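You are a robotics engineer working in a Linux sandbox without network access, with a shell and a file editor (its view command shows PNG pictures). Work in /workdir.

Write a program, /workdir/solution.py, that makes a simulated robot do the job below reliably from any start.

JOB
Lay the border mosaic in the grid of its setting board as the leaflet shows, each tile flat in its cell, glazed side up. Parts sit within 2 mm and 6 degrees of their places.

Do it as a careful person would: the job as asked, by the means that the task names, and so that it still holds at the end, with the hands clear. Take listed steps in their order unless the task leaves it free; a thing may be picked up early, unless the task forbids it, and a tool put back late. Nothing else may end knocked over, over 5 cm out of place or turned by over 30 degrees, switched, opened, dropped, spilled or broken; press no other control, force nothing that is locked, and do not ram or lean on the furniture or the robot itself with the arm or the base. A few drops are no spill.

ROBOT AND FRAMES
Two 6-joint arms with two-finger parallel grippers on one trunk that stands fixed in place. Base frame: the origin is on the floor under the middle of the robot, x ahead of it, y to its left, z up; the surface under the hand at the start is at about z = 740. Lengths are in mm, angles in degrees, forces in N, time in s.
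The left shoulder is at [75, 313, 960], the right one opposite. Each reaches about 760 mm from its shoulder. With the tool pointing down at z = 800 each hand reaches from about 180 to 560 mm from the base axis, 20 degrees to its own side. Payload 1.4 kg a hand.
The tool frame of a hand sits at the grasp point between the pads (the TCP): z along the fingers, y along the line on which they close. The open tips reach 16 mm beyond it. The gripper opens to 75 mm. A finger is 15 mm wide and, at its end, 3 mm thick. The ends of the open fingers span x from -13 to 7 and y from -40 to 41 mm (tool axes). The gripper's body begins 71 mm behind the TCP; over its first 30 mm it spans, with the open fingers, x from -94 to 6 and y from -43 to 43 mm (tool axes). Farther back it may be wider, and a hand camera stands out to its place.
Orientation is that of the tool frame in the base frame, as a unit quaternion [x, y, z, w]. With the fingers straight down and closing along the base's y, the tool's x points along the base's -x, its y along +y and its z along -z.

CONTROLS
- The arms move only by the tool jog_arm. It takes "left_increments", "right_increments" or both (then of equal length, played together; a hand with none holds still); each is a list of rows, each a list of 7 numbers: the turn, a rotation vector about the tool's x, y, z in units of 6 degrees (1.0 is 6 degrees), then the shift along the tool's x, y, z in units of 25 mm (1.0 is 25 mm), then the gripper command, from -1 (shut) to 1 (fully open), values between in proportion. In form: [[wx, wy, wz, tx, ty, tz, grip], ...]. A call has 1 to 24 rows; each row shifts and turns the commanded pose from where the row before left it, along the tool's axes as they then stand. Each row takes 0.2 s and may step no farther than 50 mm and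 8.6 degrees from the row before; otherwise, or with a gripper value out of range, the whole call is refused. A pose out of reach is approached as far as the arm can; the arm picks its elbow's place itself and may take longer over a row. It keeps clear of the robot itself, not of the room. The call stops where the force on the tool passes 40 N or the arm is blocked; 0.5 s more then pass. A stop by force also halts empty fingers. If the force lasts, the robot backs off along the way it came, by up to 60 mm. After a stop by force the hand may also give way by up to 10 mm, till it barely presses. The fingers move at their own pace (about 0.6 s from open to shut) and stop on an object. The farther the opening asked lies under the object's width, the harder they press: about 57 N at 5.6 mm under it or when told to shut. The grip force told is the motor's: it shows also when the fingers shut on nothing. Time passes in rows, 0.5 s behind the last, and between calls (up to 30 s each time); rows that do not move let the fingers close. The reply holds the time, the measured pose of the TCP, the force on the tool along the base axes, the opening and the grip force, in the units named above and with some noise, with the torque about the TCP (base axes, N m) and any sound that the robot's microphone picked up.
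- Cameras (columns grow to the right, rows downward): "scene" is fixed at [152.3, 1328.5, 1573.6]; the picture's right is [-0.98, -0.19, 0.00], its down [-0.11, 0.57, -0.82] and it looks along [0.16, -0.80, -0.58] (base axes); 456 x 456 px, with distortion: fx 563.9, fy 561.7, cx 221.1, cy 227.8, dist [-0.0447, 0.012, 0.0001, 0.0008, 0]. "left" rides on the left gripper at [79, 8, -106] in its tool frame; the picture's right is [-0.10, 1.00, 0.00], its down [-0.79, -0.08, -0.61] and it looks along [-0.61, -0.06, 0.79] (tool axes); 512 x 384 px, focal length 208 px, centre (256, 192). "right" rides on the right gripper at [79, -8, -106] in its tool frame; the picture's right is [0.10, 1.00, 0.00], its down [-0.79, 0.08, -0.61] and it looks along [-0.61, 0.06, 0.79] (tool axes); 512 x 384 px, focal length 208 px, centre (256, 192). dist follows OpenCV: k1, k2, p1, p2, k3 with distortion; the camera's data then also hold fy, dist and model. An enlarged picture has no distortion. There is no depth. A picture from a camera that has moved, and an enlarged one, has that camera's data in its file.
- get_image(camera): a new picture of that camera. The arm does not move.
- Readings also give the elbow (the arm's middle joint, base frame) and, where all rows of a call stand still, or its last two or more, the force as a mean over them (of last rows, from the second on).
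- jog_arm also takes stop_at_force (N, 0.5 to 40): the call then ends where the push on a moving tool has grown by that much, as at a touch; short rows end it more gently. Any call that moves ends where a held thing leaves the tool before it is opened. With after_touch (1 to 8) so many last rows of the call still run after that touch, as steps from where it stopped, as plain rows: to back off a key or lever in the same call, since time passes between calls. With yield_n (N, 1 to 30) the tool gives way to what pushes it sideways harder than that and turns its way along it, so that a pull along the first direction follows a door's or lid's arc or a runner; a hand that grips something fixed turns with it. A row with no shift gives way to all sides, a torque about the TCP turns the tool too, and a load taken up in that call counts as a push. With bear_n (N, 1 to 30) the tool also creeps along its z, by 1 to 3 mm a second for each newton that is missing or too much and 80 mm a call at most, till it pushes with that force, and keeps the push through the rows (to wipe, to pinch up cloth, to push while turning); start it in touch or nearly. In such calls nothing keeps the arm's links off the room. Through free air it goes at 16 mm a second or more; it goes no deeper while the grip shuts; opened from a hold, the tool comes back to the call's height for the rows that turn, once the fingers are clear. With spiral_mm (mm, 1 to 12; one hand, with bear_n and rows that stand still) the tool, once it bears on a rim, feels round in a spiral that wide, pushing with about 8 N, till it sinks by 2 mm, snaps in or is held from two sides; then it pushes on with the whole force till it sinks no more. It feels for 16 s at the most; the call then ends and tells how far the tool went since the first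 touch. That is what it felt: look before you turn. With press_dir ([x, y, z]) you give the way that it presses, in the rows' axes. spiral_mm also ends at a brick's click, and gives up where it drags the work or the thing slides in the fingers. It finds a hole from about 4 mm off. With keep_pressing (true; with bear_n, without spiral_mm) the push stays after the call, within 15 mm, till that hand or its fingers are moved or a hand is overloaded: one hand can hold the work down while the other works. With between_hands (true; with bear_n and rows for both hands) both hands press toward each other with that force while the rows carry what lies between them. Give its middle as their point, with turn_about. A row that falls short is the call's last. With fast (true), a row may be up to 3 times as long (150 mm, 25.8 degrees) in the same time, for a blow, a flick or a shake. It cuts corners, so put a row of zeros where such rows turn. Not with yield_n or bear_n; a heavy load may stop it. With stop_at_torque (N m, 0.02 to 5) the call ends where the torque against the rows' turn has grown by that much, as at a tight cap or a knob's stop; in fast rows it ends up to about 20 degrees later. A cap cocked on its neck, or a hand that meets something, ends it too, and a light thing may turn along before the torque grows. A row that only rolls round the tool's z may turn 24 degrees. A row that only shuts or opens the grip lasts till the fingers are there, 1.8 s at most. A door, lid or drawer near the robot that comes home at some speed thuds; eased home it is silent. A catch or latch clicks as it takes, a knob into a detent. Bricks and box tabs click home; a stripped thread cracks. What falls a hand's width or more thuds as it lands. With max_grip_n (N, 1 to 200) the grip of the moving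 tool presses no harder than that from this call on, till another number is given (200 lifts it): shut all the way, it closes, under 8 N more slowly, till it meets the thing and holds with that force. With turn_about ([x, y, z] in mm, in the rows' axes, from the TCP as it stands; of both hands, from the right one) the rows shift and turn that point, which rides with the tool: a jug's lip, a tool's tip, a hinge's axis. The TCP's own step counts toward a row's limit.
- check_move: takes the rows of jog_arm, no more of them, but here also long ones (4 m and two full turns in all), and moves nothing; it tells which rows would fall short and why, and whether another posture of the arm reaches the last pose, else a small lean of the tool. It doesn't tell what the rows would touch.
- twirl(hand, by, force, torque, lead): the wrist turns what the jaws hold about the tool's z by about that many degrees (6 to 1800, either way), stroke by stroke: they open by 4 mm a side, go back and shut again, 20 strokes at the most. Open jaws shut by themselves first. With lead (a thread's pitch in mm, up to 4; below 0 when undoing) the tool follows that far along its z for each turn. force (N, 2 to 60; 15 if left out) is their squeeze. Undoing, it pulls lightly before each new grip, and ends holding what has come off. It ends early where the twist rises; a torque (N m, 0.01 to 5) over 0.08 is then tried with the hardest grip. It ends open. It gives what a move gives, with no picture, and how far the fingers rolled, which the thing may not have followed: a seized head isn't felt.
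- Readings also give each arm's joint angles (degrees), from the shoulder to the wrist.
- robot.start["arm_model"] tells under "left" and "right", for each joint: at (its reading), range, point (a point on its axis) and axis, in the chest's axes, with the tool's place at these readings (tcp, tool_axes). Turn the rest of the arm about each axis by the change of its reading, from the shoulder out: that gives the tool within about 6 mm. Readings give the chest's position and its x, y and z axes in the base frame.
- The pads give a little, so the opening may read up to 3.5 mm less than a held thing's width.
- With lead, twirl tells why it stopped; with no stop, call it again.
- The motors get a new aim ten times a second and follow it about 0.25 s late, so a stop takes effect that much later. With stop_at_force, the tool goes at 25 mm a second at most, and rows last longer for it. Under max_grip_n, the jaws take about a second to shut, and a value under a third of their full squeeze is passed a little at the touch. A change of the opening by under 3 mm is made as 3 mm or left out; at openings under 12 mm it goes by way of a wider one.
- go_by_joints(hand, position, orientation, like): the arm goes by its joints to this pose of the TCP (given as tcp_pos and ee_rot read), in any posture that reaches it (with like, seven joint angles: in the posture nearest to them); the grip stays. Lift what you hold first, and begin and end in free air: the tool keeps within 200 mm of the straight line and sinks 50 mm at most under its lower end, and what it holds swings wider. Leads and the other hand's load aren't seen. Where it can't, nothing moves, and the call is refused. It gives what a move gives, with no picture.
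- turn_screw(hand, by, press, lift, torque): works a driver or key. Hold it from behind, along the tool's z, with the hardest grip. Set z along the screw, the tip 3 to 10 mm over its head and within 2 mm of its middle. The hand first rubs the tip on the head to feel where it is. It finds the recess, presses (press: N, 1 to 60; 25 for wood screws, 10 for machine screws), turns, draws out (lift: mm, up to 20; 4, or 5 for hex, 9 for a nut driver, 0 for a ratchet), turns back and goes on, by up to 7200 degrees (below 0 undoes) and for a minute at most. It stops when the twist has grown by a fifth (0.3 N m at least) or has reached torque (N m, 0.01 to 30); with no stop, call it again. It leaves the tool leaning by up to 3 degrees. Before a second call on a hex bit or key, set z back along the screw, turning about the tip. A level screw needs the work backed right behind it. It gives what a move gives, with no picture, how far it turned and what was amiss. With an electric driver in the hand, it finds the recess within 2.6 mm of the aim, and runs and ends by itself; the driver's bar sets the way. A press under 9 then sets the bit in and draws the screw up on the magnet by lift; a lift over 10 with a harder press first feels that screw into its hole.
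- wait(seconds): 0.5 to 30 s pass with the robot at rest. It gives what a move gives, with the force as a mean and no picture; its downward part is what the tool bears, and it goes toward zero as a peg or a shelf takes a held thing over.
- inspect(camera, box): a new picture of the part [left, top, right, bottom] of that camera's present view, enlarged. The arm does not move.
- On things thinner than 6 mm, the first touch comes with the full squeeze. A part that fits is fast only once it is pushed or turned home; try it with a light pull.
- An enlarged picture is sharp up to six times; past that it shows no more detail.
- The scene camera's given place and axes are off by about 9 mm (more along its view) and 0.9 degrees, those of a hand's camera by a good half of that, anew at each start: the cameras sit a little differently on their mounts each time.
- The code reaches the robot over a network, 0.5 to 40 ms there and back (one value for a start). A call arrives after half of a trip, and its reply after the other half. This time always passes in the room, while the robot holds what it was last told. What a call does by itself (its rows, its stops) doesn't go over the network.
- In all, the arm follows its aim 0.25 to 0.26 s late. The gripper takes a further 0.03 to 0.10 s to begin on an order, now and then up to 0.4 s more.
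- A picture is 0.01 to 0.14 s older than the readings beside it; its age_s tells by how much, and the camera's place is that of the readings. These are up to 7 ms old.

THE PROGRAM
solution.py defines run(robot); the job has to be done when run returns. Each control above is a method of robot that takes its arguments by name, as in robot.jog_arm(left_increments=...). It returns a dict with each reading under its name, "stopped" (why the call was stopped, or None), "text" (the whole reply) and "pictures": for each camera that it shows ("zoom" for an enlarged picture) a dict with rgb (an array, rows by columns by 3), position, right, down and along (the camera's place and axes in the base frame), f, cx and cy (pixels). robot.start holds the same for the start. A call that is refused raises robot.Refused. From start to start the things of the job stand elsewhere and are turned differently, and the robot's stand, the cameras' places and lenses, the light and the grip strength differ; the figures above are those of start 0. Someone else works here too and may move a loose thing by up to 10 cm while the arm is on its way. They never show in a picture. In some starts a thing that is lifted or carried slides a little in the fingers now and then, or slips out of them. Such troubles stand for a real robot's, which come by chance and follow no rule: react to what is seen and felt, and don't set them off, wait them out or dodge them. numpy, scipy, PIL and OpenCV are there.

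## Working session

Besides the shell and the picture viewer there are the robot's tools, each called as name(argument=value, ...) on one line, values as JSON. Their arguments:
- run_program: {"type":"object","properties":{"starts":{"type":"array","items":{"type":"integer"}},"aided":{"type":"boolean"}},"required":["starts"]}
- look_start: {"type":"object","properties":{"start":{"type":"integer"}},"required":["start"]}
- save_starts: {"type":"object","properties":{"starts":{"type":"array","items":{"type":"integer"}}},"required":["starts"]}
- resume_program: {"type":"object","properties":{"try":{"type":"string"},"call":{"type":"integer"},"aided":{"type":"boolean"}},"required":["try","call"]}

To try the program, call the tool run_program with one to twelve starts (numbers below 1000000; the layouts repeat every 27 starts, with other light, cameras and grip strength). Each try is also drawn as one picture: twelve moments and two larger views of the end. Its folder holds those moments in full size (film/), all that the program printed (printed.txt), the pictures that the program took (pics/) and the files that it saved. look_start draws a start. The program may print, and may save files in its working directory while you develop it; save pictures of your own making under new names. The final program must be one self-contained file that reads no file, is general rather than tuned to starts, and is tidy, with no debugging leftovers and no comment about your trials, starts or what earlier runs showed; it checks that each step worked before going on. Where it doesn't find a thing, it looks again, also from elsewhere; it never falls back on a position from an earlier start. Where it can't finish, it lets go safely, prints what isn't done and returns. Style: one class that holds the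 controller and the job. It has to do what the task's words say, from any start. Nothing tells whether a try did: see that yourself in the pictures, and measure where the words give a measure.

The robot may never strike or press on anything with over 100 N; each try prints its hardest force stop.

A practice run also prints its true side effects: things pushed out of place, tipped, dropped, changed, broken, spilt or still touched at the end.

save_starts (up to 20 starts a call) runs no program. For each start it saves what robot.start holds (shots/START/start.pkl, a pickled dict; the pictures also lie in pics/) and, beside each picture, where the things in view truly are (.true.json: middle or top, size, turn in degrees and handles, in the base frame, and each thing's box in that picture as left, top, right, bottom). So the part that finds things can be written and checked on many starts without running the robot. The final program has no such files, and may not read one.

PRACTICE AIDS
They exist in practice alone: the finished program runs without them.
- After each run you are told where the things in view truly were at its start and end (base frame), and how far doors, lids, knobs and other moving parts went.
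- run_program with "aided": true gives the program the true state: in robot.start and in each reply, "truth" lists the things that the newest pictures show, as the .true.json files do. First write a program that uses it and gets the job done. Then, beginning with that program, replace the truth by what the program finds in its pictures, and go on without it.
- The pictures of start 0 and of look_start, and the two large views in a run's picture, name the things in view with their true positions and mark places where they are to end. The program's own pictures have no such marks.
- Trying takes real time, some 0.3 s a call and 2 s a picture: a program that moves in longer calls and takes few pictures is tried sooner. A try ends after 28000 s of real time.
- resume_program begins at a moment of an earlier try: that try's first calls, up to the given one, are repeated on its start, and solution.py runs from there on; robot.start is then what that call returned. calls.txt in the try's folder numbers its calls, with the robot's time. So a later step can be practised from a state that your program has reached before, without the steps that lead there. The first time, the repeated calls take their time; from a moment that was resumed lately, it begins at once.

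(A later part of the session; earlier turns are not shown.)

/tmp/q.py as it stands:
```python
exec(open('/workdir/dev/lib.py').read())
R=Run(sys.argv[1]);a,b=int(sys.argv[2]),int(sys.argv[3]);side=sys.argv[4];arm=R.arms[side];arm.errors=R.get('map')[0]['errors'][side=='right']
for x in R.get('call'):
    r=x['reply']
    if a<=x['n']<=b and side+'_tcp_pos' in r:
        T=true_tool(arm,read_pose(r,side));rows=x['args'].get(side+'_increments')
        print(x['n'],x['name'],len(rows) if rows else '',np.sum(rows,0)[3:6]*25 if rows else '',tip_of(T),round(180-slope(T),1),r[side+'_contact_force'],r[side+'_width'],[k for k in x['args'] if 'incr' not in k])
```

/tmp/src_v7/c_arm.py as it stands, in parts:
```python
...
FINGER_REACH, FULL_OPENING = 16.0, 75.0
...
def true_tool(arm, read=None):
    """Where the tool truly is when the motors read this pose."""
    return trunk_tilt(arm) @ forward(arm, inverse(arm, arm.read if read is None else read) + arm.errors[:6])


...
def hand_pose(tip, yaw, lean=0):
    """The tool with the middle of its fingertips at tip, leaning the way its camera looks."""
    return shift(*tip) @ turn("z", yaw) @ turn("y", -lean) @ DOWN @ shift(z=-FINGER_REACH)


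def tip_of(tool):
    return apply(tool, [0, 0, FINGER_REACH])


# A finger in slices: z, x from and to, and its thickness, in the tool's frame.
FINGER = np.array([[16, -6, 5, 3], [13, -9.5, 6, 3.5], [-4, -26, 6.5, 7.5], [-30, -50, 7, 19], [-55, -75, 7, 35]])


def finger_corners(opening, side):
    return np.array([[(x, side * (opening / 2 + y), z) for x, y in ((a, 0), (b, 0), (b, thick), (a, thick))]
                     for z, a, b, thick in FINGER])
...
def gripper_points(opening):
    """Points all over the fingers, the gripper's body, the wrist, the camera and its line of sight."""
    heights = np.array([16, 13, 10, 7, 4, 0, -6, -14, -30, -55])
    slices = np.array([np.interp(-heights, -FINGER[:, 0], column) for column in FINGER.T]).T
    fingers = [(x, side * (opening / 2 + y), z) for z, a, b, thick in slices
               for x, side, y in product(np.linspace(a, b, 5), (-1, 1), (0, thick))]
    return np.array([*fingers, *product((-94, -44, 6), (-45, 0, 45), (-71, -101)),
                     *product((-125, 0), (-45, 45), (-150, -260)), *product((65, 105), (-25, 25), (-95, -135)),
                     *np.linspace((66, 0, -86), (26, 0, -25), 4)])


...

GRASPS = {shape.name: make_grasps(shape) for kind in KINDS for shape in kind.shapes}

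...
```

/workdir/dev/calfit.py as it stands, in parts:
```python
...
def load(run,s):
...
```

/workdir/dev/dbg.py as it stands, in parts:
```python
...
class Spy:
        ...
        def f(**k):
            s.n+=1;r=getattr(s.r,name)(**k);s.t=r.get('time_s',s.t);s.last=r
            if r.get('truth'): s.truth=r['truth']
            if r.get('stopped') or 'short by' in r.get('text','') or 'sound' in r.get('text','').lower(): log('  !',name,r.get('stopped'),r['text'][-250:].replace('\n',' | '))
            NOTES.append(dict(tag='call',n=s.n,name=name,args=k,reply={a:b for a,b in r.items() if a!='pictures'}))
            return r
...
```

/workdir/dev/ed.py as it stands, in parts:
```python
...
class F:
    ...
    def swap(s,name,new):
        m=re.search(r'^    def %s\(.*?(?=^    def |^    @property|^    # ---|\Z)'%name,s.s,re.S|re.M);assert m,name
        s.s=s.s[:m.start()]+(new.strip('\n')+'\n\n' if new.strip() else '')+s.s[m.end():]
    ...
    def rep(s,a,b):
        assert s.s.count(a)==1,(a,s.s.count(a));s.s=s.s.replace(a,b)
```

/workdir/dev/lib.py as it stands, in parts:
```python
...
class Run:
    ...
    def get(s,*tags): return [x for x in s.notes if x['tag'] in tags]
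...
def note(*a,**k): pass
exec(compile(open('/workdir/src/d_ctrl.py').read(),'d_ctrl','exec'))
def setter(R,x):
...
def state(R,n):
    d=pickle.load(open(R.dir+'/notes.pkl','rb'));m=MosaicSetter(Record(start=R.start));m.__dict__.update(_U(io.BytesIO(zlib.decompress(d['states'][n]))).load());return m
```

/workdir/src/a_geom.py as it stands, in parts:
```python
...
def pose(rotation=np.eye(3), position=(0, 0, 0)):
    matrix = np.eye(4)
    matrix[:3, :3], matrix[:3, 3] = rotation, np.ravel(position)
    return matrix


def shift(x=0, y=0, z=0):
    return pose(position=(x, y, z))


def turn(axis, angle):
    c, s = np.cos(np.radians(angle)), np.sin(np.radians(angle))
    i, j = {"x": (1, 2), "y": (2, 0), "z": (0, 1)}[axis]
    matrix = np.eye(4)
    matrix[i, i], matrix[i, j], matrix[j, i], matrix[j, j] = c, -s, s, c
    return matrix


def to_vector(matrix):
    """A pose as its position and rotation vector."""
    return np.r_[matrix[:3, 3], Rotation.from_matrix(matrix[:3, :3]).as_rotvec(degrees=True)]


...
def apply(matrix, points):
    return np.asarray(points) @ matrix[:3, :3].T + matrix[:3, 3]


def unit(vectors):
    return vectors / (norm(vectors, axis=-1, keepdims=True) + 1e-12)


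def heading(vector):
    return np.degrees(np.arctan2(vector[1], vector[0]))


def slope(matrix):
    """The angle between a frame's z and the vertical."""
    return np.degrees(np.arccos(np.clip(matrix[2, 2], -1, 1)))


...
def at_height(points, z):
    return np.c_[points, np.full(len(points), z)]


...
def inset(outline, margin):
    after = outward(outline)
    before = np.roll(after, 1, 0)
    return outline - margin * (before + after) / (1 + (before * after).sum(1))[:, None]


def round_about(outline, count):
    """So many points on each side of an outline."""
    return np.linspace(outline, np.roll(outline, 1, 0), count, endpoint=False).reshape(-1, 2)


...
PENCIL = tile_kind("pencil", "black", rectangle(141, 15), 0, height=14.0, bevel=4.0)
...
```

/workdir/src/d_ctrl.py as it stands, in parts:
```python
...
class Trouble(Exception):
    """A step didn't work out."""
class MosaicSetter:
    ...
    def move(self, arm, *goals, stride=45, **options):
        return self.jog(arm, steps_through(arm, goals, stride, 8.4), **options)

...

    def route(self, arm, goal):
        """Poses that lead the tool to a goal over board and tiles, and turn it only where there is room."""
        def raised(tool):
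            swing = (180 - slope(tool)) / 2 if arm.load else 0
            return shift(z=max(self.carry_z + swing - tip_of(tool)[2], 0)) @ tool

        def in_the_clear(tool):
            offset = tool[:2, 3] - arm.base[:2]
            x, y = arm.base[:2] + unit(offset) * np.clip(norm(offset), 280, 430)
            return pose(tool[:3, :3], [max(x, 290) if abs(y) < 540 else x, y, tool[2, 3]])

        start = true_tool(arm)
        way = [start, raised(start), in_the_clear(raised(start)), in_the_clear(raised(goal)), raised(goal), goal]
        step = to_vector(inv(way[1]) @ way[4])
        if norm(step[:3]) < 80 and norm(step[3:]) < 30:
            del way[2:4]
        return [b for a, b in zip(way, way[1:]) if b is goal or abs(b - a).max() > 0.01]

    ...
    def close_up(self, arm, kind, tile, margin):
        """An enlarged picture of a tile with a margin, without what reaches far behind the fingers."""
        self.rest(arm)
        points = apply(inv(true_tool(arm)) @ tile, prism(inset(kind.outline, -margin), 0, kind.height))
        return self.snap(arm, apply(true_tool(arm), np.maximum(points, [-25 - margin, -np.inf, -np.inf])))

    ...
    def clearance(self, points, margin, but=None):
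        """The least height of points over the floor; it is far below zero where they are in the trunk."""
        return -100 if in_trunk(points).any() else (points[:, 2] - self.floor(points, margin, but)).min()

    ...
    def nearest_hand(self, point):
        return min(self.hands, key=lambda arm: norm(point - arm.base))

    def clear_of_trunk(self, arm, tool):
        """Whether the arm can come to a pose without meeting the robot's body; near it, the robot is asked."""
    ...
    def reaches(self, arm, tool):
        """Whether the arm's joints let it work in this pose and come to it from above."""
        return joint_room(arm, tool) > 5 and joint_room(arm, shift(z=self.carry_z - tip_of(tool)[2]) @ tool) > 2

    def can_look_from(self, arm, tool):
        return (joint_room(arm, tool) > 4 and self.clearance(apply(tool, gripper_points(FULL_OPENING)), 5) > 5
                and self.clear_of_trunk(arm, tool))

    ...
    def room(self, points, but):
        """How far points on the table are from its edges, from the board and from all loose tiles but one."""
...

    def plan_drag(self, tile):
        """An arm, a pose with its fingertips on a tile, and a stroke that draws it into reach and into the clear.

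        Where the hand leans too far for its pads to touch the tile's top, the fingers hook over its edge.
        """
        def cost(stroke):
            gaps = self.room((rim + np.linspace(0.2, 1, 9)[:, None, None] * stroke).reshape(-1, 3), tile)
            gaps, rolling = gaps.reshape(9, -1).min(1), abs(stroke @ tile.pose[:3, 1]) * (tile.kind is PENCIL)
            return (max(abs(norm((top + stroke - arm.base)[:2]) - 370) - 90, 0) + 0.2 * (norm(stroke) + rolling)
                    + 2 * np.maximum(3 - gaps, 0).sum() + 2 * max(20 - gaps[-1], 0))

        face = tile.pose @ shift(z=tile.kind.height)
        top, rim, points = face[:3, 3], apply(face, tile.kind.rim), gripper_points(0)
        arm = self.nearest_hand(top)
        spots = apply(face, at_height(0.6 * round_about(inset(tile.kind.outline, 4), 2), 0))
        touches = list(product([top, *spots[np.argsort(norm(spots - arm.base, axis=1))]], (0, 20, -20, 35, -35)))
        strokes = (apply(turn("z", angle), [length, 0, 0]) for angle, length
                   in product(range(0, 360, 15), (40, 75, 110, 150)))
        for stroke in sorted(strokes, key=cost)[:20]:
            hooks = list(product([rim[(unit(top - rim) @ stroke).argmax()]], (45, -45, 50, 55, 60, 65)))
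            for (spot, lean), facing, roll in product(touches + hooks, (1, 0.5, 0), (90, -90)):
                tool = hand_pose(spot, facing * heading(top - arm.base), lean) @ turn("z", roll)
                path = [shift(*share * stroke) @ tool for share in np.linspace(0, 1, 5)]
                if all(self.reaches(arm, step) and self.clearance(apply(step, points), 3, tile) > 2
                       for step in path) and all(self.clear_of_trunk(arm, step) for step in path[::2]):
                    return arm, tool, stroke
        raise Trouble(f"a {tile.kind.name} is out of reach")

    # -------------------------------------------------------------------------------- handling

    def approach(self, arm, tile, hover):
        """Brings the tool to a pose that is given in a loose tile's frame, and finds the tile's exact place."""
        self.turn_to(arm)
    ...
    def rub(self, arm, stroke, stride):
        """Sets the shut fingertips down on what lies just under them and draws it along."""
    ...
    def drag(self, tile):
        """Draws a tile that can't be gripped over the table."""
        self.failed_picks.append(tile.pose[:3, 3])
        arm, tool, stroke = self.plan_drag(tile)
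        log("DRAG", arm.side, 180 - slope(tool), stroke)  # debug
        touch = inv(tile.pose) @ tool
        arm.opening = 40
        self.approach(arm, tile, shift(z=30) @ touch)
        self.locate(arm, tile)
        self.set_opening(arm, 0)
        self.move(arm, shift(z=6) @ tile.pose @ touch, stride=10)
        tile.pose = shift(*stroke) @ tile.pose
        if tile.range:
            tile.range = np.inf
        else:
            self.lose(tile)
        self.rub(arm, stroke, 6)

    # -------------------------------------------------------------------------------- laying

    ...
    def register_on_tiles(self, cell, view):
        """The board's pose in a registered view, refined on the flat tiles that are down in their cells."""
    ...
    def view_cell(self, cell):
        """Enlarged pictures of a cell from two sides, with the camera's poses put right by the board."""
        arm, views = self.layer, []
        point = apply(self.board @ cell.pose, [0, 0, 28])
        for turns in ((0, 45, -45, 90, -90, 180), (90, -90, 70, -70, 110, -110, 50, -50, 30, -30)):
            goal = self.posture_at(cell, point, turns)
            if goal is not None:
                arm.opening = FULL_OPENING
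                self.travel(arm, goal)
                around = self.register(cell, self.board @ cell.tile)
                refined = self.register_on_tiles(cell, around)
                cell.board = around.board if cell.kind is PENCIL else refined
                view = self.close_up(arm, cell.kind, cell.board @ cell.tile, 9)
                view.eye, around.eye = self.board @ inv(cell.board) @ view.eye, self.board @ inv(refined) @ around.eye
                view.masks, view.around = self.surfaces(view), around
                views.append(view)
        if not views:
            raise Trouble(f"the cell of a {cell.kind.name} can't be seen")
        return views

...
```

View /workdir/pics/z.png

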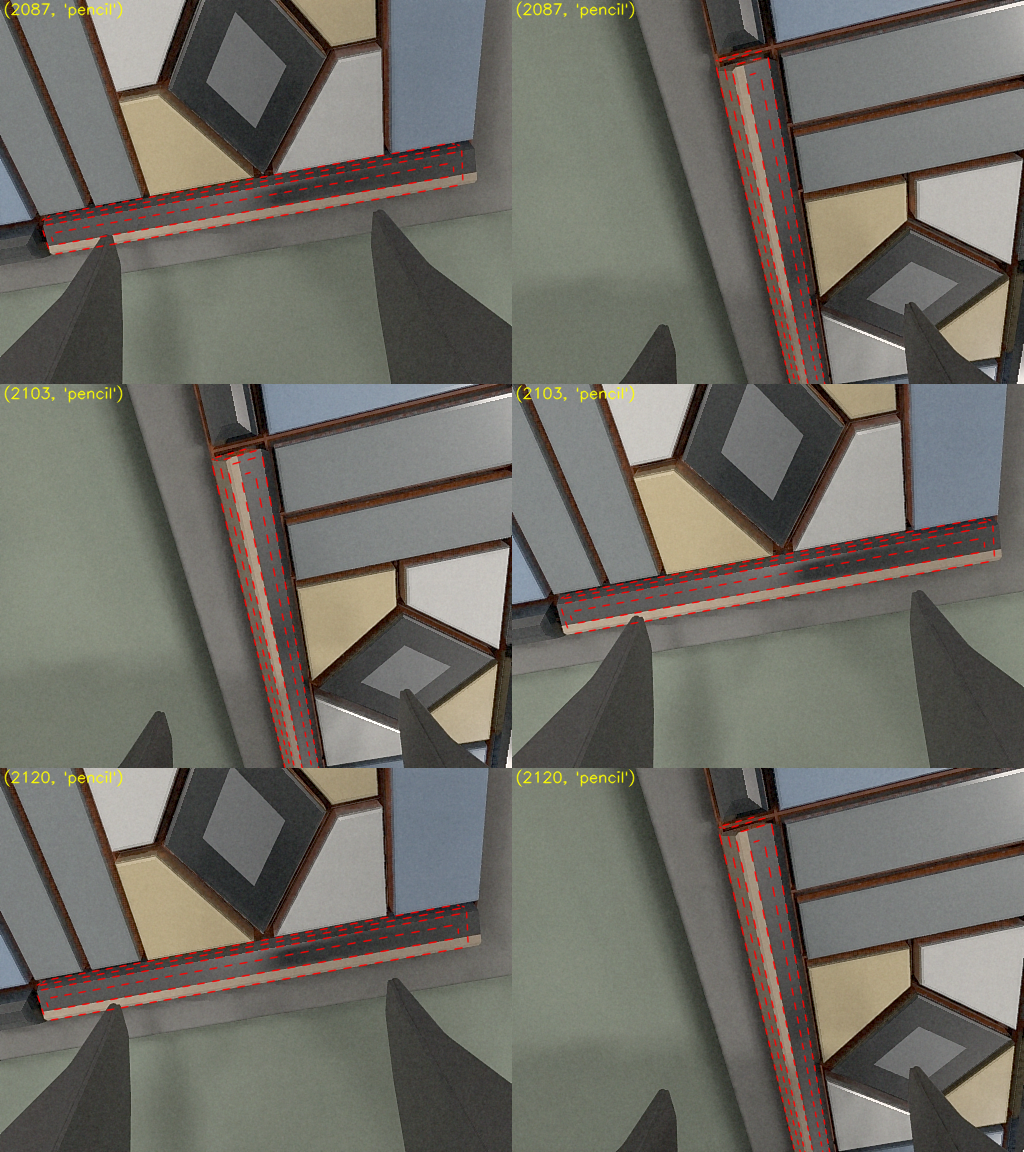

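```bash
cd /workdir; cat > dev/t47.py <<'EOF'
exec(open('/workdir/dev/lib.py').read())
R=Run(sys.argv[1]);last={}
for x in R.get('call'):
    T=x['reply'].get('truth')
    if not T or not int(sys.argv[3])<=x['n']<=int(sys.argv[4]): continue
    T=T['things'] if isinstance(T,dict) else T
    L=sorted((t['centre'],t['yaw'],t['tilt'],t['foot_top_z']) for t in T if sys.argv[2] in t['name'])
    new=[l for l in L if str(l) not in last]
    for l in new: last[str(l)]=1;print(x['n'],l)
EOF
python dev/t47.py 025_start12 pencil 1470 2460; awk '$1>=1480 && $1<=1660' runs/025_start12/log.txt | grep -v "line up\|ribs \|load\|check_move\|hypo\|match\|locate\|-- adv\|gripped" | cut -c1-170
```

```text
1470 ([569.0, -99.0, 747.0], -93.0, 0, [740.0, 754.0])
1470 ([576.0, 85.0, 747.0], -73.0, 0, [740.0, 754.0])
1576 ([577.0, 86.0, 747.0], -73.0, 0, [740.0, 754.0])
1577 ([344.0, 122.0, 766.0], -104.0, 1, [758.0, 773.0])
1578 ([344.0, 122.0, 758.0], -104.0, 0, [750.0, 765.0])
1579 ([345.0, 121.0, 747.0], -104.0, 0, [740.0, 754.0])
1594 ([346.0, 120.0, 747.0], -104.0, 0, [740.0, 754.0])
1595 ([462.0, 215.0, 793.0], 74.0, 0, [785.0, 800.0])
1596 ([502.0, 223.0, 790.0], 90.0, 0, [783.0, 797.0])
1600 ([499.0, 222.0, 783.0], 90.0, 0, [775.0, 790.0])
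1601 ([498.0, 220.0, 784.0], 90.0, 1, [776.0, 792.0])
1602 ([500.0, 220.0, 785.0], 90.0, 1, [777.0, 794.0])
1603 ([499.0, 221.0, 773.0], 90.0, 1, [765.0, 781.0])
1604 ([500.0, 221.0, 773.0], 90.0, 1, [765.0, 781.0])
1611 ([499.0, 221.0, 775.0], 91.0, 1, [767.0, 783.0])
1612 ([500.0, 220.0, 776.0], 91.0, 1, [768.0, 784.0])
1613 ([499.0, 220.0, 774.0], 90.0, 1, [767.0, 782.0])
1614 ([499.0, 220.0, 774.0], 90.0, 0, [767.0, 782.0])
1616 ([498.0, 219.0, 774.0], 90.0, 1, [766.0, 781.0])
1617 ([500.0, 219.0, 774.0], 90.0, 1, [767.0, 782.0])
1618 ([498.0, 219.0, 774.0], 90.0, 1, [766.0, 782.0])
1619 ([499.0, 218.0, 775.0], 90.0, 1, [767.0, 783.0])
1624 ([499.0, 219.0, 775.0], 90.0, 1, [768.0, 783.0])
1625 ([499.0, 219.0, 775.0], 90.0, 1, [767.0, 783.0])
1626 ([498.0, 219.0, 772.0], 90.0, 0, [764.0, 779.0])
1627 ([498.0, 219.0, 773.0], 90.0, 0, [766.0, 781.0])
1629 ([498.0, 219.0, 774.0], 90.0, 0, [766.0, 781.0])
1632 ([499.0, 221.0, 769.0], 90.0, 0, [762.0, 776.0])
1643 ([499.0, 220.0, 769.0], 90.0, 0, [762.0, 776.0])
1680 ([335.0, 3.0, 765.0], -94.0, 0, [757.0, 772.0])
1681 ([336.0, 4.0, 756.0], -93.0, 0, [748.0, 763.0])
1682 ([339.0, 7.0, 747.0], -93.0, 0, [740.0, 754.0])
1683 ([339.0, 8.0, 747.0], -93.0, 0, [740.0, 754.0])
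1684 ([339.0, 8.0, 747.0], -94.0, 0, [740.0, 754.0])
1708 ([341.0, 6.0, 748.0], -93.0, 0, [741.0, 756.0])
1709 ([416.0, 79.0, 791.0], -89.0, 0, [784.0, 798.0])
1713 ([418.0, 76.0, 784.0], -90.0, 0, [777.0, 792.0])
1714 ([418.0, 75.0, 785.0], -90.0, 0, [777.0, 792.0])
1715 ([417.0, 75.0, 786.0], -90.0, 0, [778.0, 793.0])
1716 ([419.0, 74.0, 776.0], -90.0, 0, [768.0, 783.0])
1717 ([418.0, 75.0, 774.0], -90.0, 1, [767.0, 782.0])
1718 ([417.0, 75.0, 773.0], -90.0, 0, [766.0, 781.0])
1719 ([417.0, 75.0, 774.0], -90.0, 0, [767.0, 782.0])
1720 ([417.0, 75.0, 775.0], -90.0, 0, [767.0, 782.0])
1724 ([419.0, 74.0, 775.0], -90.0, 0, [768.0, 783.0])
1725 ([418.0, 74.0, 775.0], -90.0, 0, [768.0, 783.0])
1727 ([417.0, 76.0, 774.0], -89.0, 1, [766.0, 782.0])
1729 ([418.0, 75.0, 774.0], -89.0, 0, [766.0, 781.0])
1732 ([418.0, 75.0, 775.0], -90.0, 0, [767.0, 782.0])
1733 ([418.0, 76.0, 776.0], -90.0, 0, [768.0, 783.0])
1734 ([418.0, 76.0, 775.0], -90.0, 0, [768.0, 783.0])
1735 ([418.0, 76.0, 777.0], -90.0, 0, [769.0, 784.0])
1736 ([418.0, 76.0, 776.0], -89.0, 0, [769.0, 784.0])
1737 ([418.0, 76.0, 776.0], -89.0, 0, [768.0, 783.0])
1741 ([418.0, 79.0, 788.0], -90.0, 1, [780.0, 795.0])
1745 ([417.0, 79.0, 785.0], -90.0, 1, [777.0, 792.0])
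1746 ([418.0, 79.0, 773.0], -89.0, 1, [766.0, 781.0])
1747 ([418.0, 79.0, 773.0], -89.0, 1, [765.0, 781.0])
1751 ([417.0, 81.0, 773.0], -90.0, 1, [766.0, 781.0])
1754 ([419.0, 80.0, 775.0], -90.0, 1, [768.0, 782.0])
1755 ([417.0, 81.0, 774.0], -90.0, 1, [766.0, 781.0])
1756 ([418.0, 81.0, 774.0], -90.0, 1, [767.0, 782.0])
1764 ([418.0, 81.0, 774.0], -90.0, 1, [766.0, 781.0])
1766 ([417.0, 81.0, 774.0], -90.0, 1, [766.0, 782.0])
1767 ([417.0, 80.0, 774.0], -90.0, 1, [766.0, 782.0])
1768 ([416.0, 80.0, 774.0], -90.0, 1, [766.0, 782.0])
1771 ([419.0, 79.0, 776.0], -90.0, 0, [768.0, 783.0])
1772 ([417.0, 80.0, 774.0], -90.0, 1, [767.0, 782.0])
1776 ([417.0, 80.0, 769.0], -90.0, 0, [762.0, 776.0])
1841 ([499.0, 221.0, 769.0], 91.0, 123, [760.0, 778.0])
1860 ([498.0, 221.0, 769.0], 90.0, 116, [760.0, 777.0])
2089 ([498.0, 221.0, 769.0], 90.0, 115, [760.0, 777.0])
2104 ([498.0, 220.0, 769.0], 90.0, 116, [760.0, 777.0])
2105 ([498.0, 220.0, 769.0], 90.0, 115, [760.0, 777.0])
2181 ([520.0, 221.0, 769.0], 90.0, 0, [762.0, 776.0])
2196 ([521.0, 221.0, 769.0], 90.0, 0, [762.0, 776.0])
2197 ([471.0, 226.0, 791.0], -99.0, 0, [784.0, 798.0])
2198 ([499.0, 224.0, 789.0], -90.0, 0, [782.0, 796.0])
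2202 ([498.0, 222.0, 783.0], -90.0, 0, [775.0, 790.0])
2203 ([498.0, 221.0, 781.0], -89.0, 0, [774.0, 789.0])
2204 ([498.0, 221.0, 782.0], -89.0, 1, [774.0, 789.0])
2205 ([499.0, 221.0, 776.0], -89.0, 0, [769.0, 784.0])
2206 ([500.0, 220.0, 773.0], -90.0, 1, [765.0, 780.0])
2207 ([499.0, 219.0, 773.0], -90.0, 1, [765.0, 781.0])
2208 ([499.0, 219.0, 772.0], -90.0, 1, [764.0, 780.0])
2209 ([499.0, 220.0, 773.0], -89.0, 1, [765.0, 781.0])
2210 ([500.0, 221.0, 773.0], -90.0, 0, [766.0, 781.0])
2211 ([500.0, 221.0, 773.0], -90.0, 0, [766.0, 780.0])
2214 ([498.0, 221.0, 773.0], -90.0, 0, [766.0, 781.0])
2216 ([499.0, 220.0, 773.0], -90.0, 1, [766.0, 781.0])
2217 ([498.0, 220.0, 771.0], -90.0, 0, [764.0, 779.0])
2218 ([498.0, 220.0, 772.0], -90.0, 0, [765.0, 780.0])
2219 ([499.0, 220.0, 773.0], -90.0, 0, [766.0, 781.0])
2220 ([499.0, 220.0, 774.0], -90.0, 0, [766.0, 781.0])
2222 ([499.0, 220.0, 774.0], -90.0, 0, [766.0, 782.0])
2223 ([498.0, 220.0, 773.0], -90.0, 1, [765.0, 781.0])
2224 ([498.0, 220.0, 774.0], -90.0, 1, [766.0, 781.0])
2228 ([499.0, 220.0, 775.0], -90.0, 1, [767.0, 783.0])
2229 ([499.0, 222.0, 775.0], -90.0, 0, [768.0, 782.0])
2230 ([498.0, 222.0, 775.0], -90.0, 0, [768.0, 782.0])
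2231 ([498.0, 222.0, 773.0], -89.0, 0, [766.0, 780.0])
2232 ([500.0, 222.0, 775.0], -89.0, 0, [767.0, 782.0])
2233 ([499.0, 222.0, 774.0], -89.0, 0, [767.0, 781.0])
2236 ([499.0, 222.0, 774.0], -90.0, 0, [767.0, 781.0])
2237 ([498.0, 222.0, 773.0], -90.0, 0, [766.0, 780.0])
2241 ([497.0, 221.0, 772.0], -90.0, 0, [765.0, 780.0])
2242 ([498.0, 219.0, 774.0], -90.0, 1, [766.0, 781.0])
2243 ([499.0, 220.0, 773.0], -90.0, 1, [765.0, 781.0])
2244 ([498.0, 219.0, 773.0], -90.0, 1, [764.0, 781.0])
2247 ([498.0, 220.0, 773.0], -90.0, 1, [764.0, 781.0])
2250 ([499.0, 223.0, 775.0], -90.0, 0, [768.0, 782.0])
2251 ([500.0, 223.0, 775.0], -89.0, 1, [767.0, 783.0])
2252 ([500.0, 223.0, 775.0], -90.0, 1, [767.0, 783.0])
2254 ([498.0, 223.0, 774.0], -90.0, 1, [767.0, 782.0])
2255 ([500.0, 223.0, 775.0], -90.0, 1, [768.0, 783.0])
2258 ([499.0, 223.0, 773.0], -90.0, 0, [766.0, 781.0])
2259 ([498.0, 223.0, 773.0], -90.0, 0, [765.0, 780.0])
2260 ([498.0, 222.0, 774.0], -90.0, 0, [767.0, 781.0])
2263 ([498.0, 222.0, 774.0], -90.0, 0, [767.0, 782.0])
2264 ([498.0, 222.0, 775.0], -90.0, 0, [767.0, 782.0])
2265 ([498.0, 223.0, 775.0], -90.0, 0, [767.0, 782.0])
2267 ([500.0, 223.0, 777.0], -90.0, 1, [769.0, 784.0])
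2268 ([499.0, 223.0, 775.0], -90.0, 0, [767.0, 782.0])
2272 ([499.0, 222.0, 775.0], -89.0, 0, [768.0, 782.0])
2273 ([499.0, 221.0, 775.0], -90.0, 0, [767.0, 782.0])
2274 ([498.0, 221.0, 773.0], -90.0, 1, [766.0, 781.0])
2276 ([500.0, 220.0, 775.0], -90.0, 1, [767.0, 783.0])
2277 ([499.0, 221.0, 774.0], -90.0, 1, [766.0, 783.0])
2278 ([499.0, 221.0, 774.0], -90.0, 1, [766.0, 782.0])
2280 ([499.0, 220.0, 788.0], -90.0, 1, [780.0, 796.0])
2284 ([498.0, 221.0, 784.0], -90.0, 1, [776.0, 792.0])
2285 ([499.0, 222.0, 784.0], -90.0, 1, [776.0, 792.0])
2286 ([498.0, 222.0, 774.0], -90.0, 1, [766.0, 782.0])
2289 ([499.0, 222.0, 773.0], -90.0, 1, [765.0, 782.0])
2297 ([499.0, 222.0, 774.0], -90.0, 1, [765.0, 782.0])
2298 ([499.0, 222.0, 774.0], -90.0, 1, [766.0, 782.0])
2301 ([499.0, 222.0, 774.0], -90.0, 1, [766.0, 783.0])
2308 ([497.0, 223.0, 773.0], -90.0, 0, [766.0, 781.0])
2309 ([497.0, 223.0, 773.0], -90.0, 0, [766.0, 780.0])
2313 ([498.0, 222.0, 773.0], -90.0, 1, [766.0, 781.0])
2314 ([499.0, 221.0, 773.0], -90.0, 1, [765.0, 781.0])
2316 ([498.0, 221.0, 773.0], -90.0, 1, [765.0, 781.0])
2317 ([498.0, 221.0, 772.0], -90.0, 1, [765.0, 780.0])
2318 ([499.0, 221.0, 774.0], -90.0, 1, [766.0, 781.0])
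2321 ([498.0, 221.0, 772.0], -90.0, 1, [764.0, 780.0])
2323 ([499.0, 221.0, 776.0], -89.0, 0, [768.0, 783.0])
2324 ([498.0, 221.0, 774.0], -89.0, 0, [767.0, 782.0])
2325 ([499.0, 221.0, 772.0], -90.0, 0, [765.0, 780.0])
2329 ([499.0, 221.0, 773.0], -90.0, 0, [765.0, 780.0])
2330 ([498.0, 222.0, 773.0], -90.0, 0, [766.0, 781.0])
2334 ([499.0, 222.0, 774.0], -90.0, 0, [767.0, 782.0])
2337 ([499.0, 223.0, 773.0], -90.0, 0, [766.0, 780.0])
2339 ([500.0, 224.0, 775.0], -90.0, 0, [768.0, 782.0])
2340 ([498.0, 224.0, 773.0], -90.0, 0, [766.0, 780.0])
2341 ([499.0, 225.0, 773.0], -89.0, 0, [766.0, 780.0])
2342 ([499.0, 225.0, 774.0], -90.0, 0, [767.0, 781.0])
2345 ([499.0, 225.0, 774.0], -89.0, 0, [766.0, 781.0])
2346 ([499.0, 224.0, 774.0], -90.0, 0, [767.0, 781.0])
2347 ([498.0, 224.0, 772.0], -90.0, 0, [765.0, 780.0])
2348 ([498.0, 224.0, 772.0], -89.0, 0, [765.0, 780.0])
2349 ([498.0, 224.0, 773.0], -89.0, 0, [765.0, 780.0])
2350 ([499.0, 224.0, 773.0], -89.0, 0, [766.0, 781.0])
2354 ([498.0, 221.0, 774.0], -89.0, 1, [766.0, 782.0])
2355 ([500.0, 220.0, 775.0], -89.0, 1, [767.0, 783.0])
2357 ([499.0, 219.0, 775.0], -90.0, 1, [766.0, 783.0])
2358 ([498.0, 220.0, 773.0], -90.0, 1, [765.0, 782.0])
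2359 ([499.0, 219.0, 774.0], -90.0, 1, [765.0, 782.0])
2360 ([499.0, 219.0, 774.0], -90.0, 1, [766.0, 782.0])
2362 ([498.0, 221.0, 790.0], -90.0, 1, [782.0, 797.0])
2366 ([499.0, 221.0, 785.0], -90.0, 1, [777.0, 793.0])
2367 ([499.0, 221.0, 774.0], -90.0, 0, [766.0, 781.0])
2368 ([498.0, 221.0, 772.0], -90.0, 0, [765.0, 780.0])
2369 ([498.0, 220.0, 773.0], -90.0, 0, [766.0, 780.0])
2370 ([498.0, 220.0, 772.0], -89.0, 0, [765.0, 780.0])
2371 ([497.0, 220.0, 773.0], -89.0, 0, [766.0, 780.0])
2372 ([499.0, 219.0, 775.0], -90.0, 1, [768.0, 782.0])
2375 ([498.0, 219.0, 774.0], -90.0, 1, [766.0, 782.0])
2376 ([497.0, 219.0, 773.0], -90.0, 1, [765.0, 781.0])
2378 ([498.0, 220.0, 772.0], -90.0, 1, [764.0, 780.0])
2379 ([498.0, 220.0, 772.0], -90.0, 1, [765.0, 780.0])
2380 ([499.0, 220.0, 774.0], -90.0, 1, [766.0, 782.0])
2383 ([499.0, 220.0, 774.0], -90.0, 1, [766.0, 781.0])
2384 ([498.0, 220.0, 773.0], -90.0, 1, [765.0, 780.0])
2387 ([498.0, 221.0, 774.0], -89.0, 1, [766.0, 781.0])
2388 ([499.0, 221.0, 774.0], -90.0, 1, [767.0, 782.0])
2391 ([499.0, 221.0, 769.0], -90.0, 0, [762.0, 776.0])
2403 ([498.0, 221.0, 769.0], -90.0, 0, [762.0, 776.0])
1482 1595.9 TILE pencil [570.92 332.09 738.15 116.95] (6.5, 0, 12)
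1544 1644.5    RELEASE 5 [-0.56  0.33  6.72 -0.11  0.04  0.22]
1554 1653.4 LAID pencil [-0.05  0.46 -1.11  0.41 -0.33 -0.31] [-1.54 -0.76 -0.67 -1.45] 0.57
1554 1653.4 DOUBT wide bar [13.52  0.34]
1562 1673.0 AGAIN wide bar [ 0.84 -0.1   1.    0.06  1.38 -0.02] [1.26 0.68 0.74 1.32] 0.56
1565 1681.8 TILE pencil [590.04  88.22 738.15 106.12] None
1565 1681.8 FERRY left 30 3.50 12.00 [357.57 125.09 739.43   0.     0.    76.12]
1579 1702.0    touch [357.42 122.98 742.84] [-4.8, 1.7, 7.5]
1580 1704.1    touch [357.32 122.78 742.94] [-2.7, 0.9, 5.1]
1585 1710.6 TILE pencil [358.63 122.94 738.15  75.8 ] (6.5, 0, 12)
1631 1749.2    RELEASE 3 [ 0.37 -0.6   5.5   0.14  0.27 -0.05]
1641 1758.5 LAID pencil [ 2.65  0.5  -0.21  0.2   0.12 -0.14] [-0.09 -0.37 -0.33 -0.05] 0.61
1642 1770.1    SEAT [-1.97  0.08  0.  ] [-2.65 -0.51  0.  ]
1643 1772.2    touch [511.39 223.08 773.21] [4.3, 0.4, 5.2]
1644 1774.4    touch [511.25 222.97 772.99] [0.5, 0.8, 5.7]
1645 1776.5    rub to [511.33 225.97 773.16] [4.8, -1.5, 6.3]
1646 1778.0    rub to [511.02 226.41 773.03] [4.2, -0.5, 6.9]
1655 1786.1 LAID pencil [ 1.94 -0.11 -0.19  0.27  0.16 -0.13] [-0.03 -0.4  -0.35  0.03] 0.59
1660 1806.1 TILE pencil [586.23 -97.27 738.15  86.63] None
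1660 1806.1 FERRY right 40 3.50 12.00 [350.61  -5.11 739.43   0.     0.    86.63]
```

```bash
cd /workdir; python /tmp/q.py 025_start12 1824 1846 left | cut -c1-200; python dev/t47.py 025_start12 "" 1822 1845; grep -n "side effect\|pushed\|tipped" -i runs/025_start12/printed.txt | head
```

```text
1824 jog_arm 3 [-2.23 65.33 32.98] [621.24 133.36 840.34] 30.0 [-2.8, 1.0, 0.1] 75.0 []
1825 wait   [621.24 133.36 840.34] 30.0 [-2.1, 0.8, 0.2] 75.0 ['seconds']
1827 jog_arm 3 [13.77 26.55 81.86] [686.5  127.86 782.13] 34.8 [-5.5, 2.8, 0.7] 40.0 []
1828 wait   [685.69 128.48 781.69] 34.7 [2.3, -1.7, -0.6] 40.0 ['seconds']
1829 wait   [685.69 128.48 781.69] 34.7 [2.6, -0.6, -0.2] 40.0 ['seconds']
1832 jog_arm 1 [0. 0. 0.] [685.79 128.4  782.01] 34.8 [2.3, -0.3, 0.2] 0.0 []
1833 jog_arm 3 [  0.68 -11.81  19.69] [685.6  128.95 760.9 ] 35.2 [-0.6, 0.6, 1.7] 0.0 []
1834 jog_arm 8 [0. 0. 0.] [690.31 127.38 752.91] 36.8 [-2.8, 1.3, 4.7] 0.0 ['bear_n', 'press_dir', 'keep_pressing']
1835 jog_arm 8 [0. 0. 0.] [693.66 127.45 752.29] 37.8 [-4.0, 1.4, 7.0] 0.0 ['bear_n', 'press_dir', 'keep_pressing']
1836 jog_arm 8 [0. 0. 0.] [694.17 127.57 752.26] 37.9 [-1.3, 0.1, 6.3] 0.0 ['bear_n', 'press_dir', 'keep_pressing']
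1837 jog_arm 24 [ 87.98 -70.36 -50.47] [653.42 228.96 749.94] 43.6 [3.4, -3.7, 7.4] 0.0 ['bear_n', 'press_dir', 'keep_pressing']
1838 jog_arm 5 [ 16.27 -17.26 -12.44] [637.68 251.89 750.04] 43.9 [4.4, -2.0, 5.2] 0.0 ['bear_n', 'press_dir', 'keep_pressing']
1839 jog_arm 6 [ -0.47 -16.07 -13.88] [617.19 260.48 749.69] 43.8 [3.2, -1.4, 5.2] 0.0 ['bear_n', 'press_dir', 'keep_pressing']
1840 jog_arm 3 [  0.03  13.09 -15.22] [604.33 264.08 752.21] 39.2 [2.3, -0.8, 1.3] 0.0 []
1841 jog_arm 20 [-131.2   -42.73 -134.02] [570.27 262.87 848.27] 15.8 [4.1, -0.6, 0.3] 75.0 []
1842 wait   [570.14 262.87 847.93] 15.6 [1.1, -0.5, 1.0] 75.0 ['seconds']
1844 jog_arm 12 [51.45 94.07 67.96] [577.07 286.17 761.15] 9.8 [2.7, -0.9, 0.8] 27.0 []
1845 wait   [577.07 286.07 760.25] 9.8 [-0.3, -0.5, -0.8] 27.0 ['seconds']
1846 wait   [577.07 286.07 760.25] 9.8 [-0.9, -0.6, 1.3] 27.0 ['seconds']
1822 ([417.0, 80.0, 769.0], -90.0, 0, [762.0, 776.0])
1822 ([441.0, 66.0, 767.0], 90.0, 0, [762.0, 773.0])
1822 ([441.0, 206.0, 767.0], 90.0, 0, [762.0, 773.0])
1822 ([441.0, 245.0, 767.0], 90.0, 0, [762.0, 773.0])
1822 ([458.0, 18.0, 767.0], 90.0, 0, [762.0, 773.0])
1822 ([458.0, 37.0, 767.0], -90.0, 0, [762.0, 773.0])
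1822 ([458.0, 86.0, 767.0], -90.0, 0, [762.0, 773.0])
1822 ([458.0, 137.0, 767.0], -90.0, 0, [762.0, 773.0])
1822 ([458.0, 160.0, 767.0], 90.0, 0, [762.0, 773.0])
1822 ([458.0, 179.0, 767.0], 90.0, 0, [762.0, 773.0])
1822 ([458.0, 226.0, 767.0], 90.0, 0, [762.0, 773.0])
1822 ([458.0, 277.0, 767.0], -90.0, 0, [762.0, 773.0])
1822 ([475.0, 66.0, 767.0], -90.0, 0, [762.0, 773.0])
1822 ([475.0, 104.0, 767.0], -90.0, 0, [762.0, 773.0])
1822 ([475.0, 245.0, 767.0], -90.0, 0, [762.0, 773.0])
1822 ([499.0, 220.0, 769.0], 90.0, 0, [762.0, 776.0])
1841 ([440.0, 245.0, 767.0], 90.0, 0, [762.0, 773.0])
1841 ([457.0, 160.0, 767.0], 90.0, 0, [762.0, 773.0])
1841 ([457.0, 179.0, 767.0], 90.0, 0, [762.0, 773.0])
1841 ([457.0, 277.0, 767.0], -90.0, 0, [762.0, 773.0])
1841 ([474.0, 105.0, 767.0], -90.0, 0, [762.0, 773.0])
1841 ([474.0, 246.0, 767.0], -90.0, 0, [762.0, 773.0])
1841 ([499.0, 221.0, 769.0], 91.0, 123, [760.0, 778.0])
```

```bash
cd /workdir; cat > /tmp/e3.py <<'EOF'
exec(open('dev/ed.py').read())
with F('src/c_arm.py') as f:
    f.rep('''FINGER = np.array([[16, -6, 5, 3], [13, -9.5, 6, 3.5], [-4, -26, 6.5, 7.5], [-30, -50, 7, 19], [-55, -75, 7, 35]])
''','''FINGER = np.array([[16, -6, 5, 3], [13, -9.5, 6, 3.5], [-4, -26, 6.5, 7.5], [-30, -50, 7, 19], [-55, -75, 7, 35]])
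# Points on the gripper's body, the wrist and the camera.
HAND = np.array([*product((-94, -44, 6), (-45, 0, 45), (-71, -101)), *product((-125, 0), (-45, 45), (-150, -260)),
                 *product((65, 105), (-25, 25), (-95, -135))])
''')
    f.rep('''    """Points all over the fingers, the gripper's body, the wrist, the camera and its line of sight."""''','''    """Points all over the fingers, the rest of the hand and the camera's line of sight."""''')
    f.rep('''    return np.array([*fingers, *product((-94, -44, 6), (-45, 0, 45), (-71, -101)),
                     *product((-125, 0), (-45, 45), (-150, -260)), *product((65, 105), (-25, 25), (-95, -135)),
                     *np.linspace((66, 0, -86), (26, 0, -25), 4)])
''','''    return np.array([*fingers, *HAND, *np.linspace((66, 0, -86), (26, 0, -25), 4)])
''')
with F('src/d_ctrl.py') as f:
    f.rep("""                refined = self.register_on_tiles(cell, around)
                cell.board = around.board if cell.kind is PENCIL else refined
                view = self.close_up(arm, cell.kind, cell.board @ cell.tile, 9)
                view.eye, around.eye = self.board @ inv(cell.board) @ view.eye, self.board @ inv(refined) @ around.eye
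""","""                walled_in = cell.seated and cell.kind is not PENCIL
                cell.board = self.register_on_tiles(cell, around) if walled_in else around.board
                view = self.close_up(arm, cell.kind, cell.board @ cell.tile, 9)
                view.eye, around.eye = (self.board @ inv(cell.board) @ eye for eye in (view.eye, around.eye))
""")
    f.swap('plan_drag','''    def plan_drag(self, tile):
        """An arm, a pose with its fingertips on a tile, and a stroke that draws it into reach and into the clear.

        Where the hand leans too far for its pads to touch the tile's top, the fingers hook over its edge.
        A leaning wrist sags as it bears down, so the hand is given room for that if there is any.
        """
        def cost(stroke):
            gaps = self.room((rim + np.linspace(0.2, 1, 9)[:, None, None] * stroke).reshape(-1, 3), tile)
            gaps, rolling = gaps.reshape(9, -1).min(1), abs(stroke @ tile.pose[:3, 1]) * (tile.kind is PENCIL)
            return (max(abs(norm((top + stroke - arm.base)[:2]) - 370) - 90, 0) + 0.2 * (norm(stroke) + rolling)
                    + 2 * np.maximum(3 - gaps, 0).sum() + 2 * max(20 - gaps[-1], 0))

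        face = tile.pose @ shift(z=tile.kind.height)
        top, rim, points = face[:3, 3], apply(face, tile.kind.rim), gripper_points(0)
        arm = self.nearest_hand(top)
        spots = apply(face, at_height(0.6 * round_about(inset(tile.kind.outline, 4), 2), 0))
        touches = list(product([top, *spots[np.argsort(norm(spots - arm.base, axis=1))]], (0, 20, -20, 35, -35)))
        strokes = sorted((apply(turn("z", angle), [length, 0, 0]) for angle, length
                          in product(range(0, 360, 15), (40, 75, 110, 150))), key=cost)
        for (sag, margin), stroke in product(((12, 25), (6, 10), (0, 3)), strokes[:20]):
            hooks = list(product([rim[(unit(top - rim) @ stroke).argmax()]], (45, -45, 50, 55, 60, 65)))
            path = [shift(*share * stroke) for share in np.linspace(0, 1, 5)]
            for (spot, lean), facing, roll in product(touches + hooks, (1, 0.5, 0), (90, -90)):
                tool, sagged = (hand_pose(spot, facing * heading(top - arm.base), angle) @ turn("z", roll)
                                for angle in (lean, lean + sag * np.sign(lean)))
                if (all(self.reaches(arm, step @ tool) and self.clearance(apply(step @ tool, points), 3, tile) > 2
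                        and self.clearance(apply(step @ sagged, HAND), margin, tile) > 2 for step in path)
                        and all(self.clear_of_trunk(arm, step @ tool) for step in path[::2])):
                    log("   sag", sag)  # debug
                    return arm, tool, stroke
        raise Trouble(f"a {tile.kind.name} is out of reach")
''')
EOF
python /tmp/e3.py; cat dev/sim.py; cat > dev/t48.py <<'EOF'
exec(open('/workdir/dev/lib.py').read())
def log(*a): print(*a)
R=Run('025_start12');d=pickle.load(open(R.dir+'/notes.pkl','rb'));print(sorted(d['states'])[:12])
for n,p in ((186,(746,471)),(1822,(685,130))):
    m=state(R,n);m.clear_of_trunk=lambda arm,tool:True
    for c in m.cells: c.done=c.seated
    tile=min(m.tiles,key=lambda t:norm(t.pose[:2,3]-p));t=time.time()
    arm,tool,stroke=m.plan_drag(tile);print(tile.kind.name,arm.side,180-slope(tool),tip_of(tool),stroke,time.time()-t)
EOF
OMP_NUM_THREADS=1 python dev/t48.py
```

```text
exec(open('/workdir/dev/t30.py').read().split("if __name__")[0])
import copy
RUNS={0:'012_start0',1:'016_start1',2:'016_start2',3:'016_start3',4:'015_start4',5:'016_start5',6:'017_start6',7:'017_start7',8:'017_start8',9:'011_start9',10:'022_start10',11:'017_start11',12:'023_start12',13:'017_start13'}
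def trunk(arm,tool):
    x,y,z=apply(tool,arm.wrist);return x>252 or abs(y)>520 or tool[2,3]>850
def simulate(name,seed,verbose=False):
    R=Run(name);m=from_map(R);m.clear_of_trunk=trunk;rng=np.random.default_rng(seed);ev=[]
    if seed:
        m.board=shift(*rng.normal(0,6,2))@m.board@turn('z',rng.normal(0,1.5))
        small=[t for t in m.tiles if t.kind is not PENCIL];ks=[t.kind for t in small];rng.shuffle(ks)
        for t,k in zip(small,ks): t.kind=k
        for t in m.tiles:
            for _ in range(30):
                p=shift(*rng.normal(0,25,2))@t.pose@turn('z',rng.uniform(0,360))
                if m.room(apply(p,t.kind.rim),t).min()>8: t.pose=p;break
    start=[(t.kind,t.pose.copy(),(255,255,255)) for t in m.tiles];held=[None]
    noise=lambda s,a:shift(*rng.normal(0,s,2))@turn('z',rng.normal(0,a))
    m.look_from=lambda *a:False;m.survey=lambda e:None
    def pick(arm,tile,g): m.forget(tile);held[0]=tile;ev.append(f'{arm.side[0]}{g.lean}')
    def put_down(arm,place): m.tiles.append(Record(kind=held[0].kind,pose=level(place,m.table_z)@noise(2,1.5),range=np.inf));ev.append('F')
    def lay(tile,way): m.forget(tile);way.cell.tile=way.target;way.cell.seated=True;ev.append(f'L{way.grasp.lean}/{way.grasp.height:.0f}');ev.append('|')
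    def drag(tile):
        m.failed_picks.append(tile.pose[:3,3]);arm,tool,stroke=m.plan_drag(tile);tile.pose=shift(*stroke*rng.uniform(.9,1.15))@tile.pose@noise(2,3);ev.append(f'D{arm.side[0]}{180-slope(tool):.0f}')
    m.pick,m.put_down,m.lay,m.drag=pick,put_down,lay,drag
    bad=[];t0=time.process_time()
    for kind in KINDS:
        cells=[c for c in m.cells if c.kind is kind];n=0
        while m.loose(kind) and any(c.tile is None for c in cells):
            n+=1
            if n>5*len(cells)+4: bad.append((kind.name,[t.pose[:2,3].round() for t in m.loose(kind)]));break
            try: m.checked={};m.fetch(kind)
            except Trouble as e: ev.append('!'+str(e))
    print(name,seed,'BAD' if bad else 'ok',bad or '','F',ev.count('F'),'D',sum(e[0]=='D' for e in ev),'lean>0',sum(e[0]=='L' and not e.startswith('L0') for e in ev),'lean>20',sum(e[0]=='L' and abs(int(e[1:].split('/')[0]))>20 for e in ev),'cpu',round(time.process_time()-t0),flush=True)
    if verbose: print(' '.join(ev));grid([draw(m,start)],1)
    return m
if __name__=='__main__':
    ns=[int(a) for a in sys.argv[1].split(',')] if sys.argv[1]!='all' else list(RUNS)
    for seed in eval(sys.argv[2]):
        for n in ns: simulate(RUNS[n],seed,len(sys.argv)>3)
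[88, 113, 135, 178, 186, 205, 252, 260, 374, 382, 439, 447]
   sag 12
lozenge left 45.0 [751.77 452.54 750.12] [-129.9   75.     0. ] 0.3219747543334961
   sag 12
pencil left 35.0 [681.42 128.45 752.15] [-75.  129.9   0. ] 0.0644066333770752
```

```bash
cd /workdir; cat > /tmp/e4.py <<'EOF'
exec(open('dev/ed.py').read())
with F('src/d_ctrl.py') as f:
    f.rep("product(((12, 25), (6, 10), (0, 3)), strokes[:20])","product(((10, 20), (0, 3)), strokes[:20])")
    f.rep('''        """Poses that lead the tool to a goal over board and tiles, and turn it only where there is room."""
        def raised(tool):
            swing = (180 - slope(tool)) / 2 if arm.load else 0
            return shift(z=max(self.carry_z + swing - tip_of(tool)[2], 0)) @ tool

''','''        """Poses that lead the tool to a goal over board and tiles, and turn it only where there is room."""
''')
    f.rep('''    def route(self, arm, goal):''','''    def raised(self, arm, tool):
        """The pose straight above this one at which the open hand and its load clear board and tiles."""
        swing = (180 - slope(tool)) / 2 if arm.load else 0
        return shift(z=max(self.carry_z + swing - apply(tool, OPEN_HAND)[:, 2].min(), 0)) @ tool

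    def route(self, arm, goal):''')
    f.rep('''        way = [start, raised(start), in_the_clear(raised(start)), in_the_clear(raised(goal)), raised(goal), goal]
        step = to_vector(inv(way[1]) @ way[4])
''','''        first, last = self.raised(arm, start), self.raised(arm, goal)
        way, step = [start, first, in_the_clear(first), in_the_clear(last), last, goal], to_vector(inv(first) @ last)
''')
    f.rep("apply(tool, gripper_points(FULL_OPENING))","apply(tool, OPEN_HAND)")
    f.rep('''        self.rub(arm, stroke, 6)
''','''        self.rub(arm, stroke, 6)
        self.move(arm, self.raised(arm, true_tool(arm)))
''')
with F('src/c_arm.py') as f:
    f.rep('''GRASPS = {shape.name''','''OPEN_HAND = gripper_points(FULL_OPENING)
GRASPS = {shape.name''')
EOF
python /tmp/e4.py; sed -n '/def raised/,/def park/p' src/d_ctrl.py; sed -n '/def reaches/,/def posture_at/p' src/d_ctrl.py; OMP_NUM_THREADS=1 python dev/t48.py; sed -i 's/way.cell.seated=True/way.cell.seated=way.cell.done=True/' dev/sim.py; (OMP_NUM_THREADS=1 timeout 500 python dev/sim.py 0,1,2,3,4,5,6 "[0]" > /tmp/o1.txt 2>&1 &) ; OMP_NUM_THREADS=1 timeout 500 python dev/sim.py 7,8,9,10,11,12,13 "[0]"; sleep 20; cat /tmp/o1.txt
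```

```text
    def raised(self, arm, tool):
        """The pose straight above this one at which the open hand and its load clear board and tiles."""
        swing = (180 - slope(tool)) / 2 if arm.load else 0
        return shift(z=max(self.carry_z + swing - apply(tool, OPEN_HAND)[:, 2].min(), 0)) @ tool

    def route(self, arm, goal):
        """Poses that lead the tool to a goal over board and tiles, and turn it only where there is room."""
        def in_the_clear(tool):
            offset = tool[:2, 3] - arm.base[:2]
            x, y = arm.base[:2] + unit(offset) * np.clip(norm(offset), 280, 430)
            return pose(tool[:3, :3], [max(x, 290) if abs(y) < 540 else x, y, tool[2, 3]])

        start = true_tool(arm)
        first, last = self.raised(arm, start), self.raised(arm, goal)
        way, step = [start, first, in_the_clear(first), in_the_clear(last), last, goal], to_vector(inv(first) @ last)
        if norm(step[:3]) < 80 and norm(step[3:]) < 30:
            del way[2:4]
        return [b for a, b in zip(way, way[1:]) if b is goal or abs(b - a).max() > 0.01]

    def travel(self, arm, goal, tolerance=8):
        for _ in range(2):
            followed = self.move(arm, *self.route(arm, goal), stride=30 if arm.load else 45)
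            if followed or norm(to_vector(inv(true_tool(arm)) @ goal)) < tolerance:
                return
        raise Trouble(f"the {arm.side} arm fell short of its goal")

    def park(self, arm):
    def reaches(self, arm, tool):
        """Whether the arm's joints let it work in this pose and come to it from above."""
        return joint_room(arm, tool) > 5 and joint_room(arm, shift(z=self.carry_z - tip_of(tool)[2]) @ tool) > 2

    def can_look_from(self, arm, tool):
        return (joint_room(arm, tool) > 4 and self.clearance(apply(tool, OPEN_HAND), 5) > 5
                and self.clear_of_trunk(arm, tool))

    def posture_at(self, cell, tip, turns):
[88, 113, 135, 178, 186, 205, 252, 260, 374, 382, 439, 447]
   sag 10
lozenge left 50.0 [755.64 457.56 750.12] [-144.89   38.82    0.  ] 0.19669747352600098
   sag 10
pencil left 35.0 [681.42 128.45 752.15] [-75.  129.9   0. ] 0.06344389915466309
017_start7 0 ok  F 7 D 0 lean>0 2 lean>20 0 cpu 15
017_start8 0 ok  F 5 D 2 lean>0 5 lean>20 0 cpu 16
011_start9 0 ok  F 6 D 1 lean>0 6 lean>20 0 cpu 20
022_start10 0 ok  F 7 D 0 lean>0 4 lean>20 0 cpu 14
017_start11 0 ok  F 6 D 1 lean>0 4 lean>20 0 cpu 41
023_start12 0 ok  F 12 D 4 lean>0 3 lean>20 0 cpu 21
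017_start13 0 ok  F 8 D 2 lean>0 1 lean>20 0 cpu 19
012_start0 0 ok  F 3 D 1 lean>0 8 lean>20 0 cpu 14
016_start1 0 ok  F 9 D 1 lean>0 3 lean>20 0 cpu 17
016_start2 0 ok  F 5 D 0 lean>0 4 lean>20 0 cpu 27
016_start3 0 ok  F 6 D 3 lean>0 5 lean>20 0 cpu 15
015_start4 0 ok  F 8 D 2 lean>0 4 lean>20 0 cpu 15
016_start5 0 ok  F 5 D 1 lean>0 5 lean>20 0 cpu 36
017_start6 0 ok  F 5 D 1 lean>0 4 lean>20 0 cpu 15
024_start4 2115 H pencil | old z  -0.5..  3.5 over  2.5 | new z  -0.1..  3.7 over  9.6 home 0.52 other 0.52 z -0.1..3.7 NOT ['narrow bar'] 13s
024_start4 2132 H pencil | old z  -0.9..  4.1 over  1.3 | new z  -0.6..  4.4 over  7.1 home 0.51 other 0.51 z -0.6..4.4 NOT ['narrow bar'] 14s
024_start4 2147 H pencil | old z  -0.8..  3.3 over  1.4 | new z  -0.5..  3.5 over  7.3 home 0.55 other 0.55 z -0.5..3.5 NOT ['narrow bar', 'narrow bar'] 14s
024_start4 2166 H pencil | old z  -0.4.. -0.2 over  0.3 | new z  -0.4.. -0.2 over  0.3 home 0.54 other 0.54 z -0.4..-0.2 seated ['narrow bar', 'narrow bar'] 13s
```

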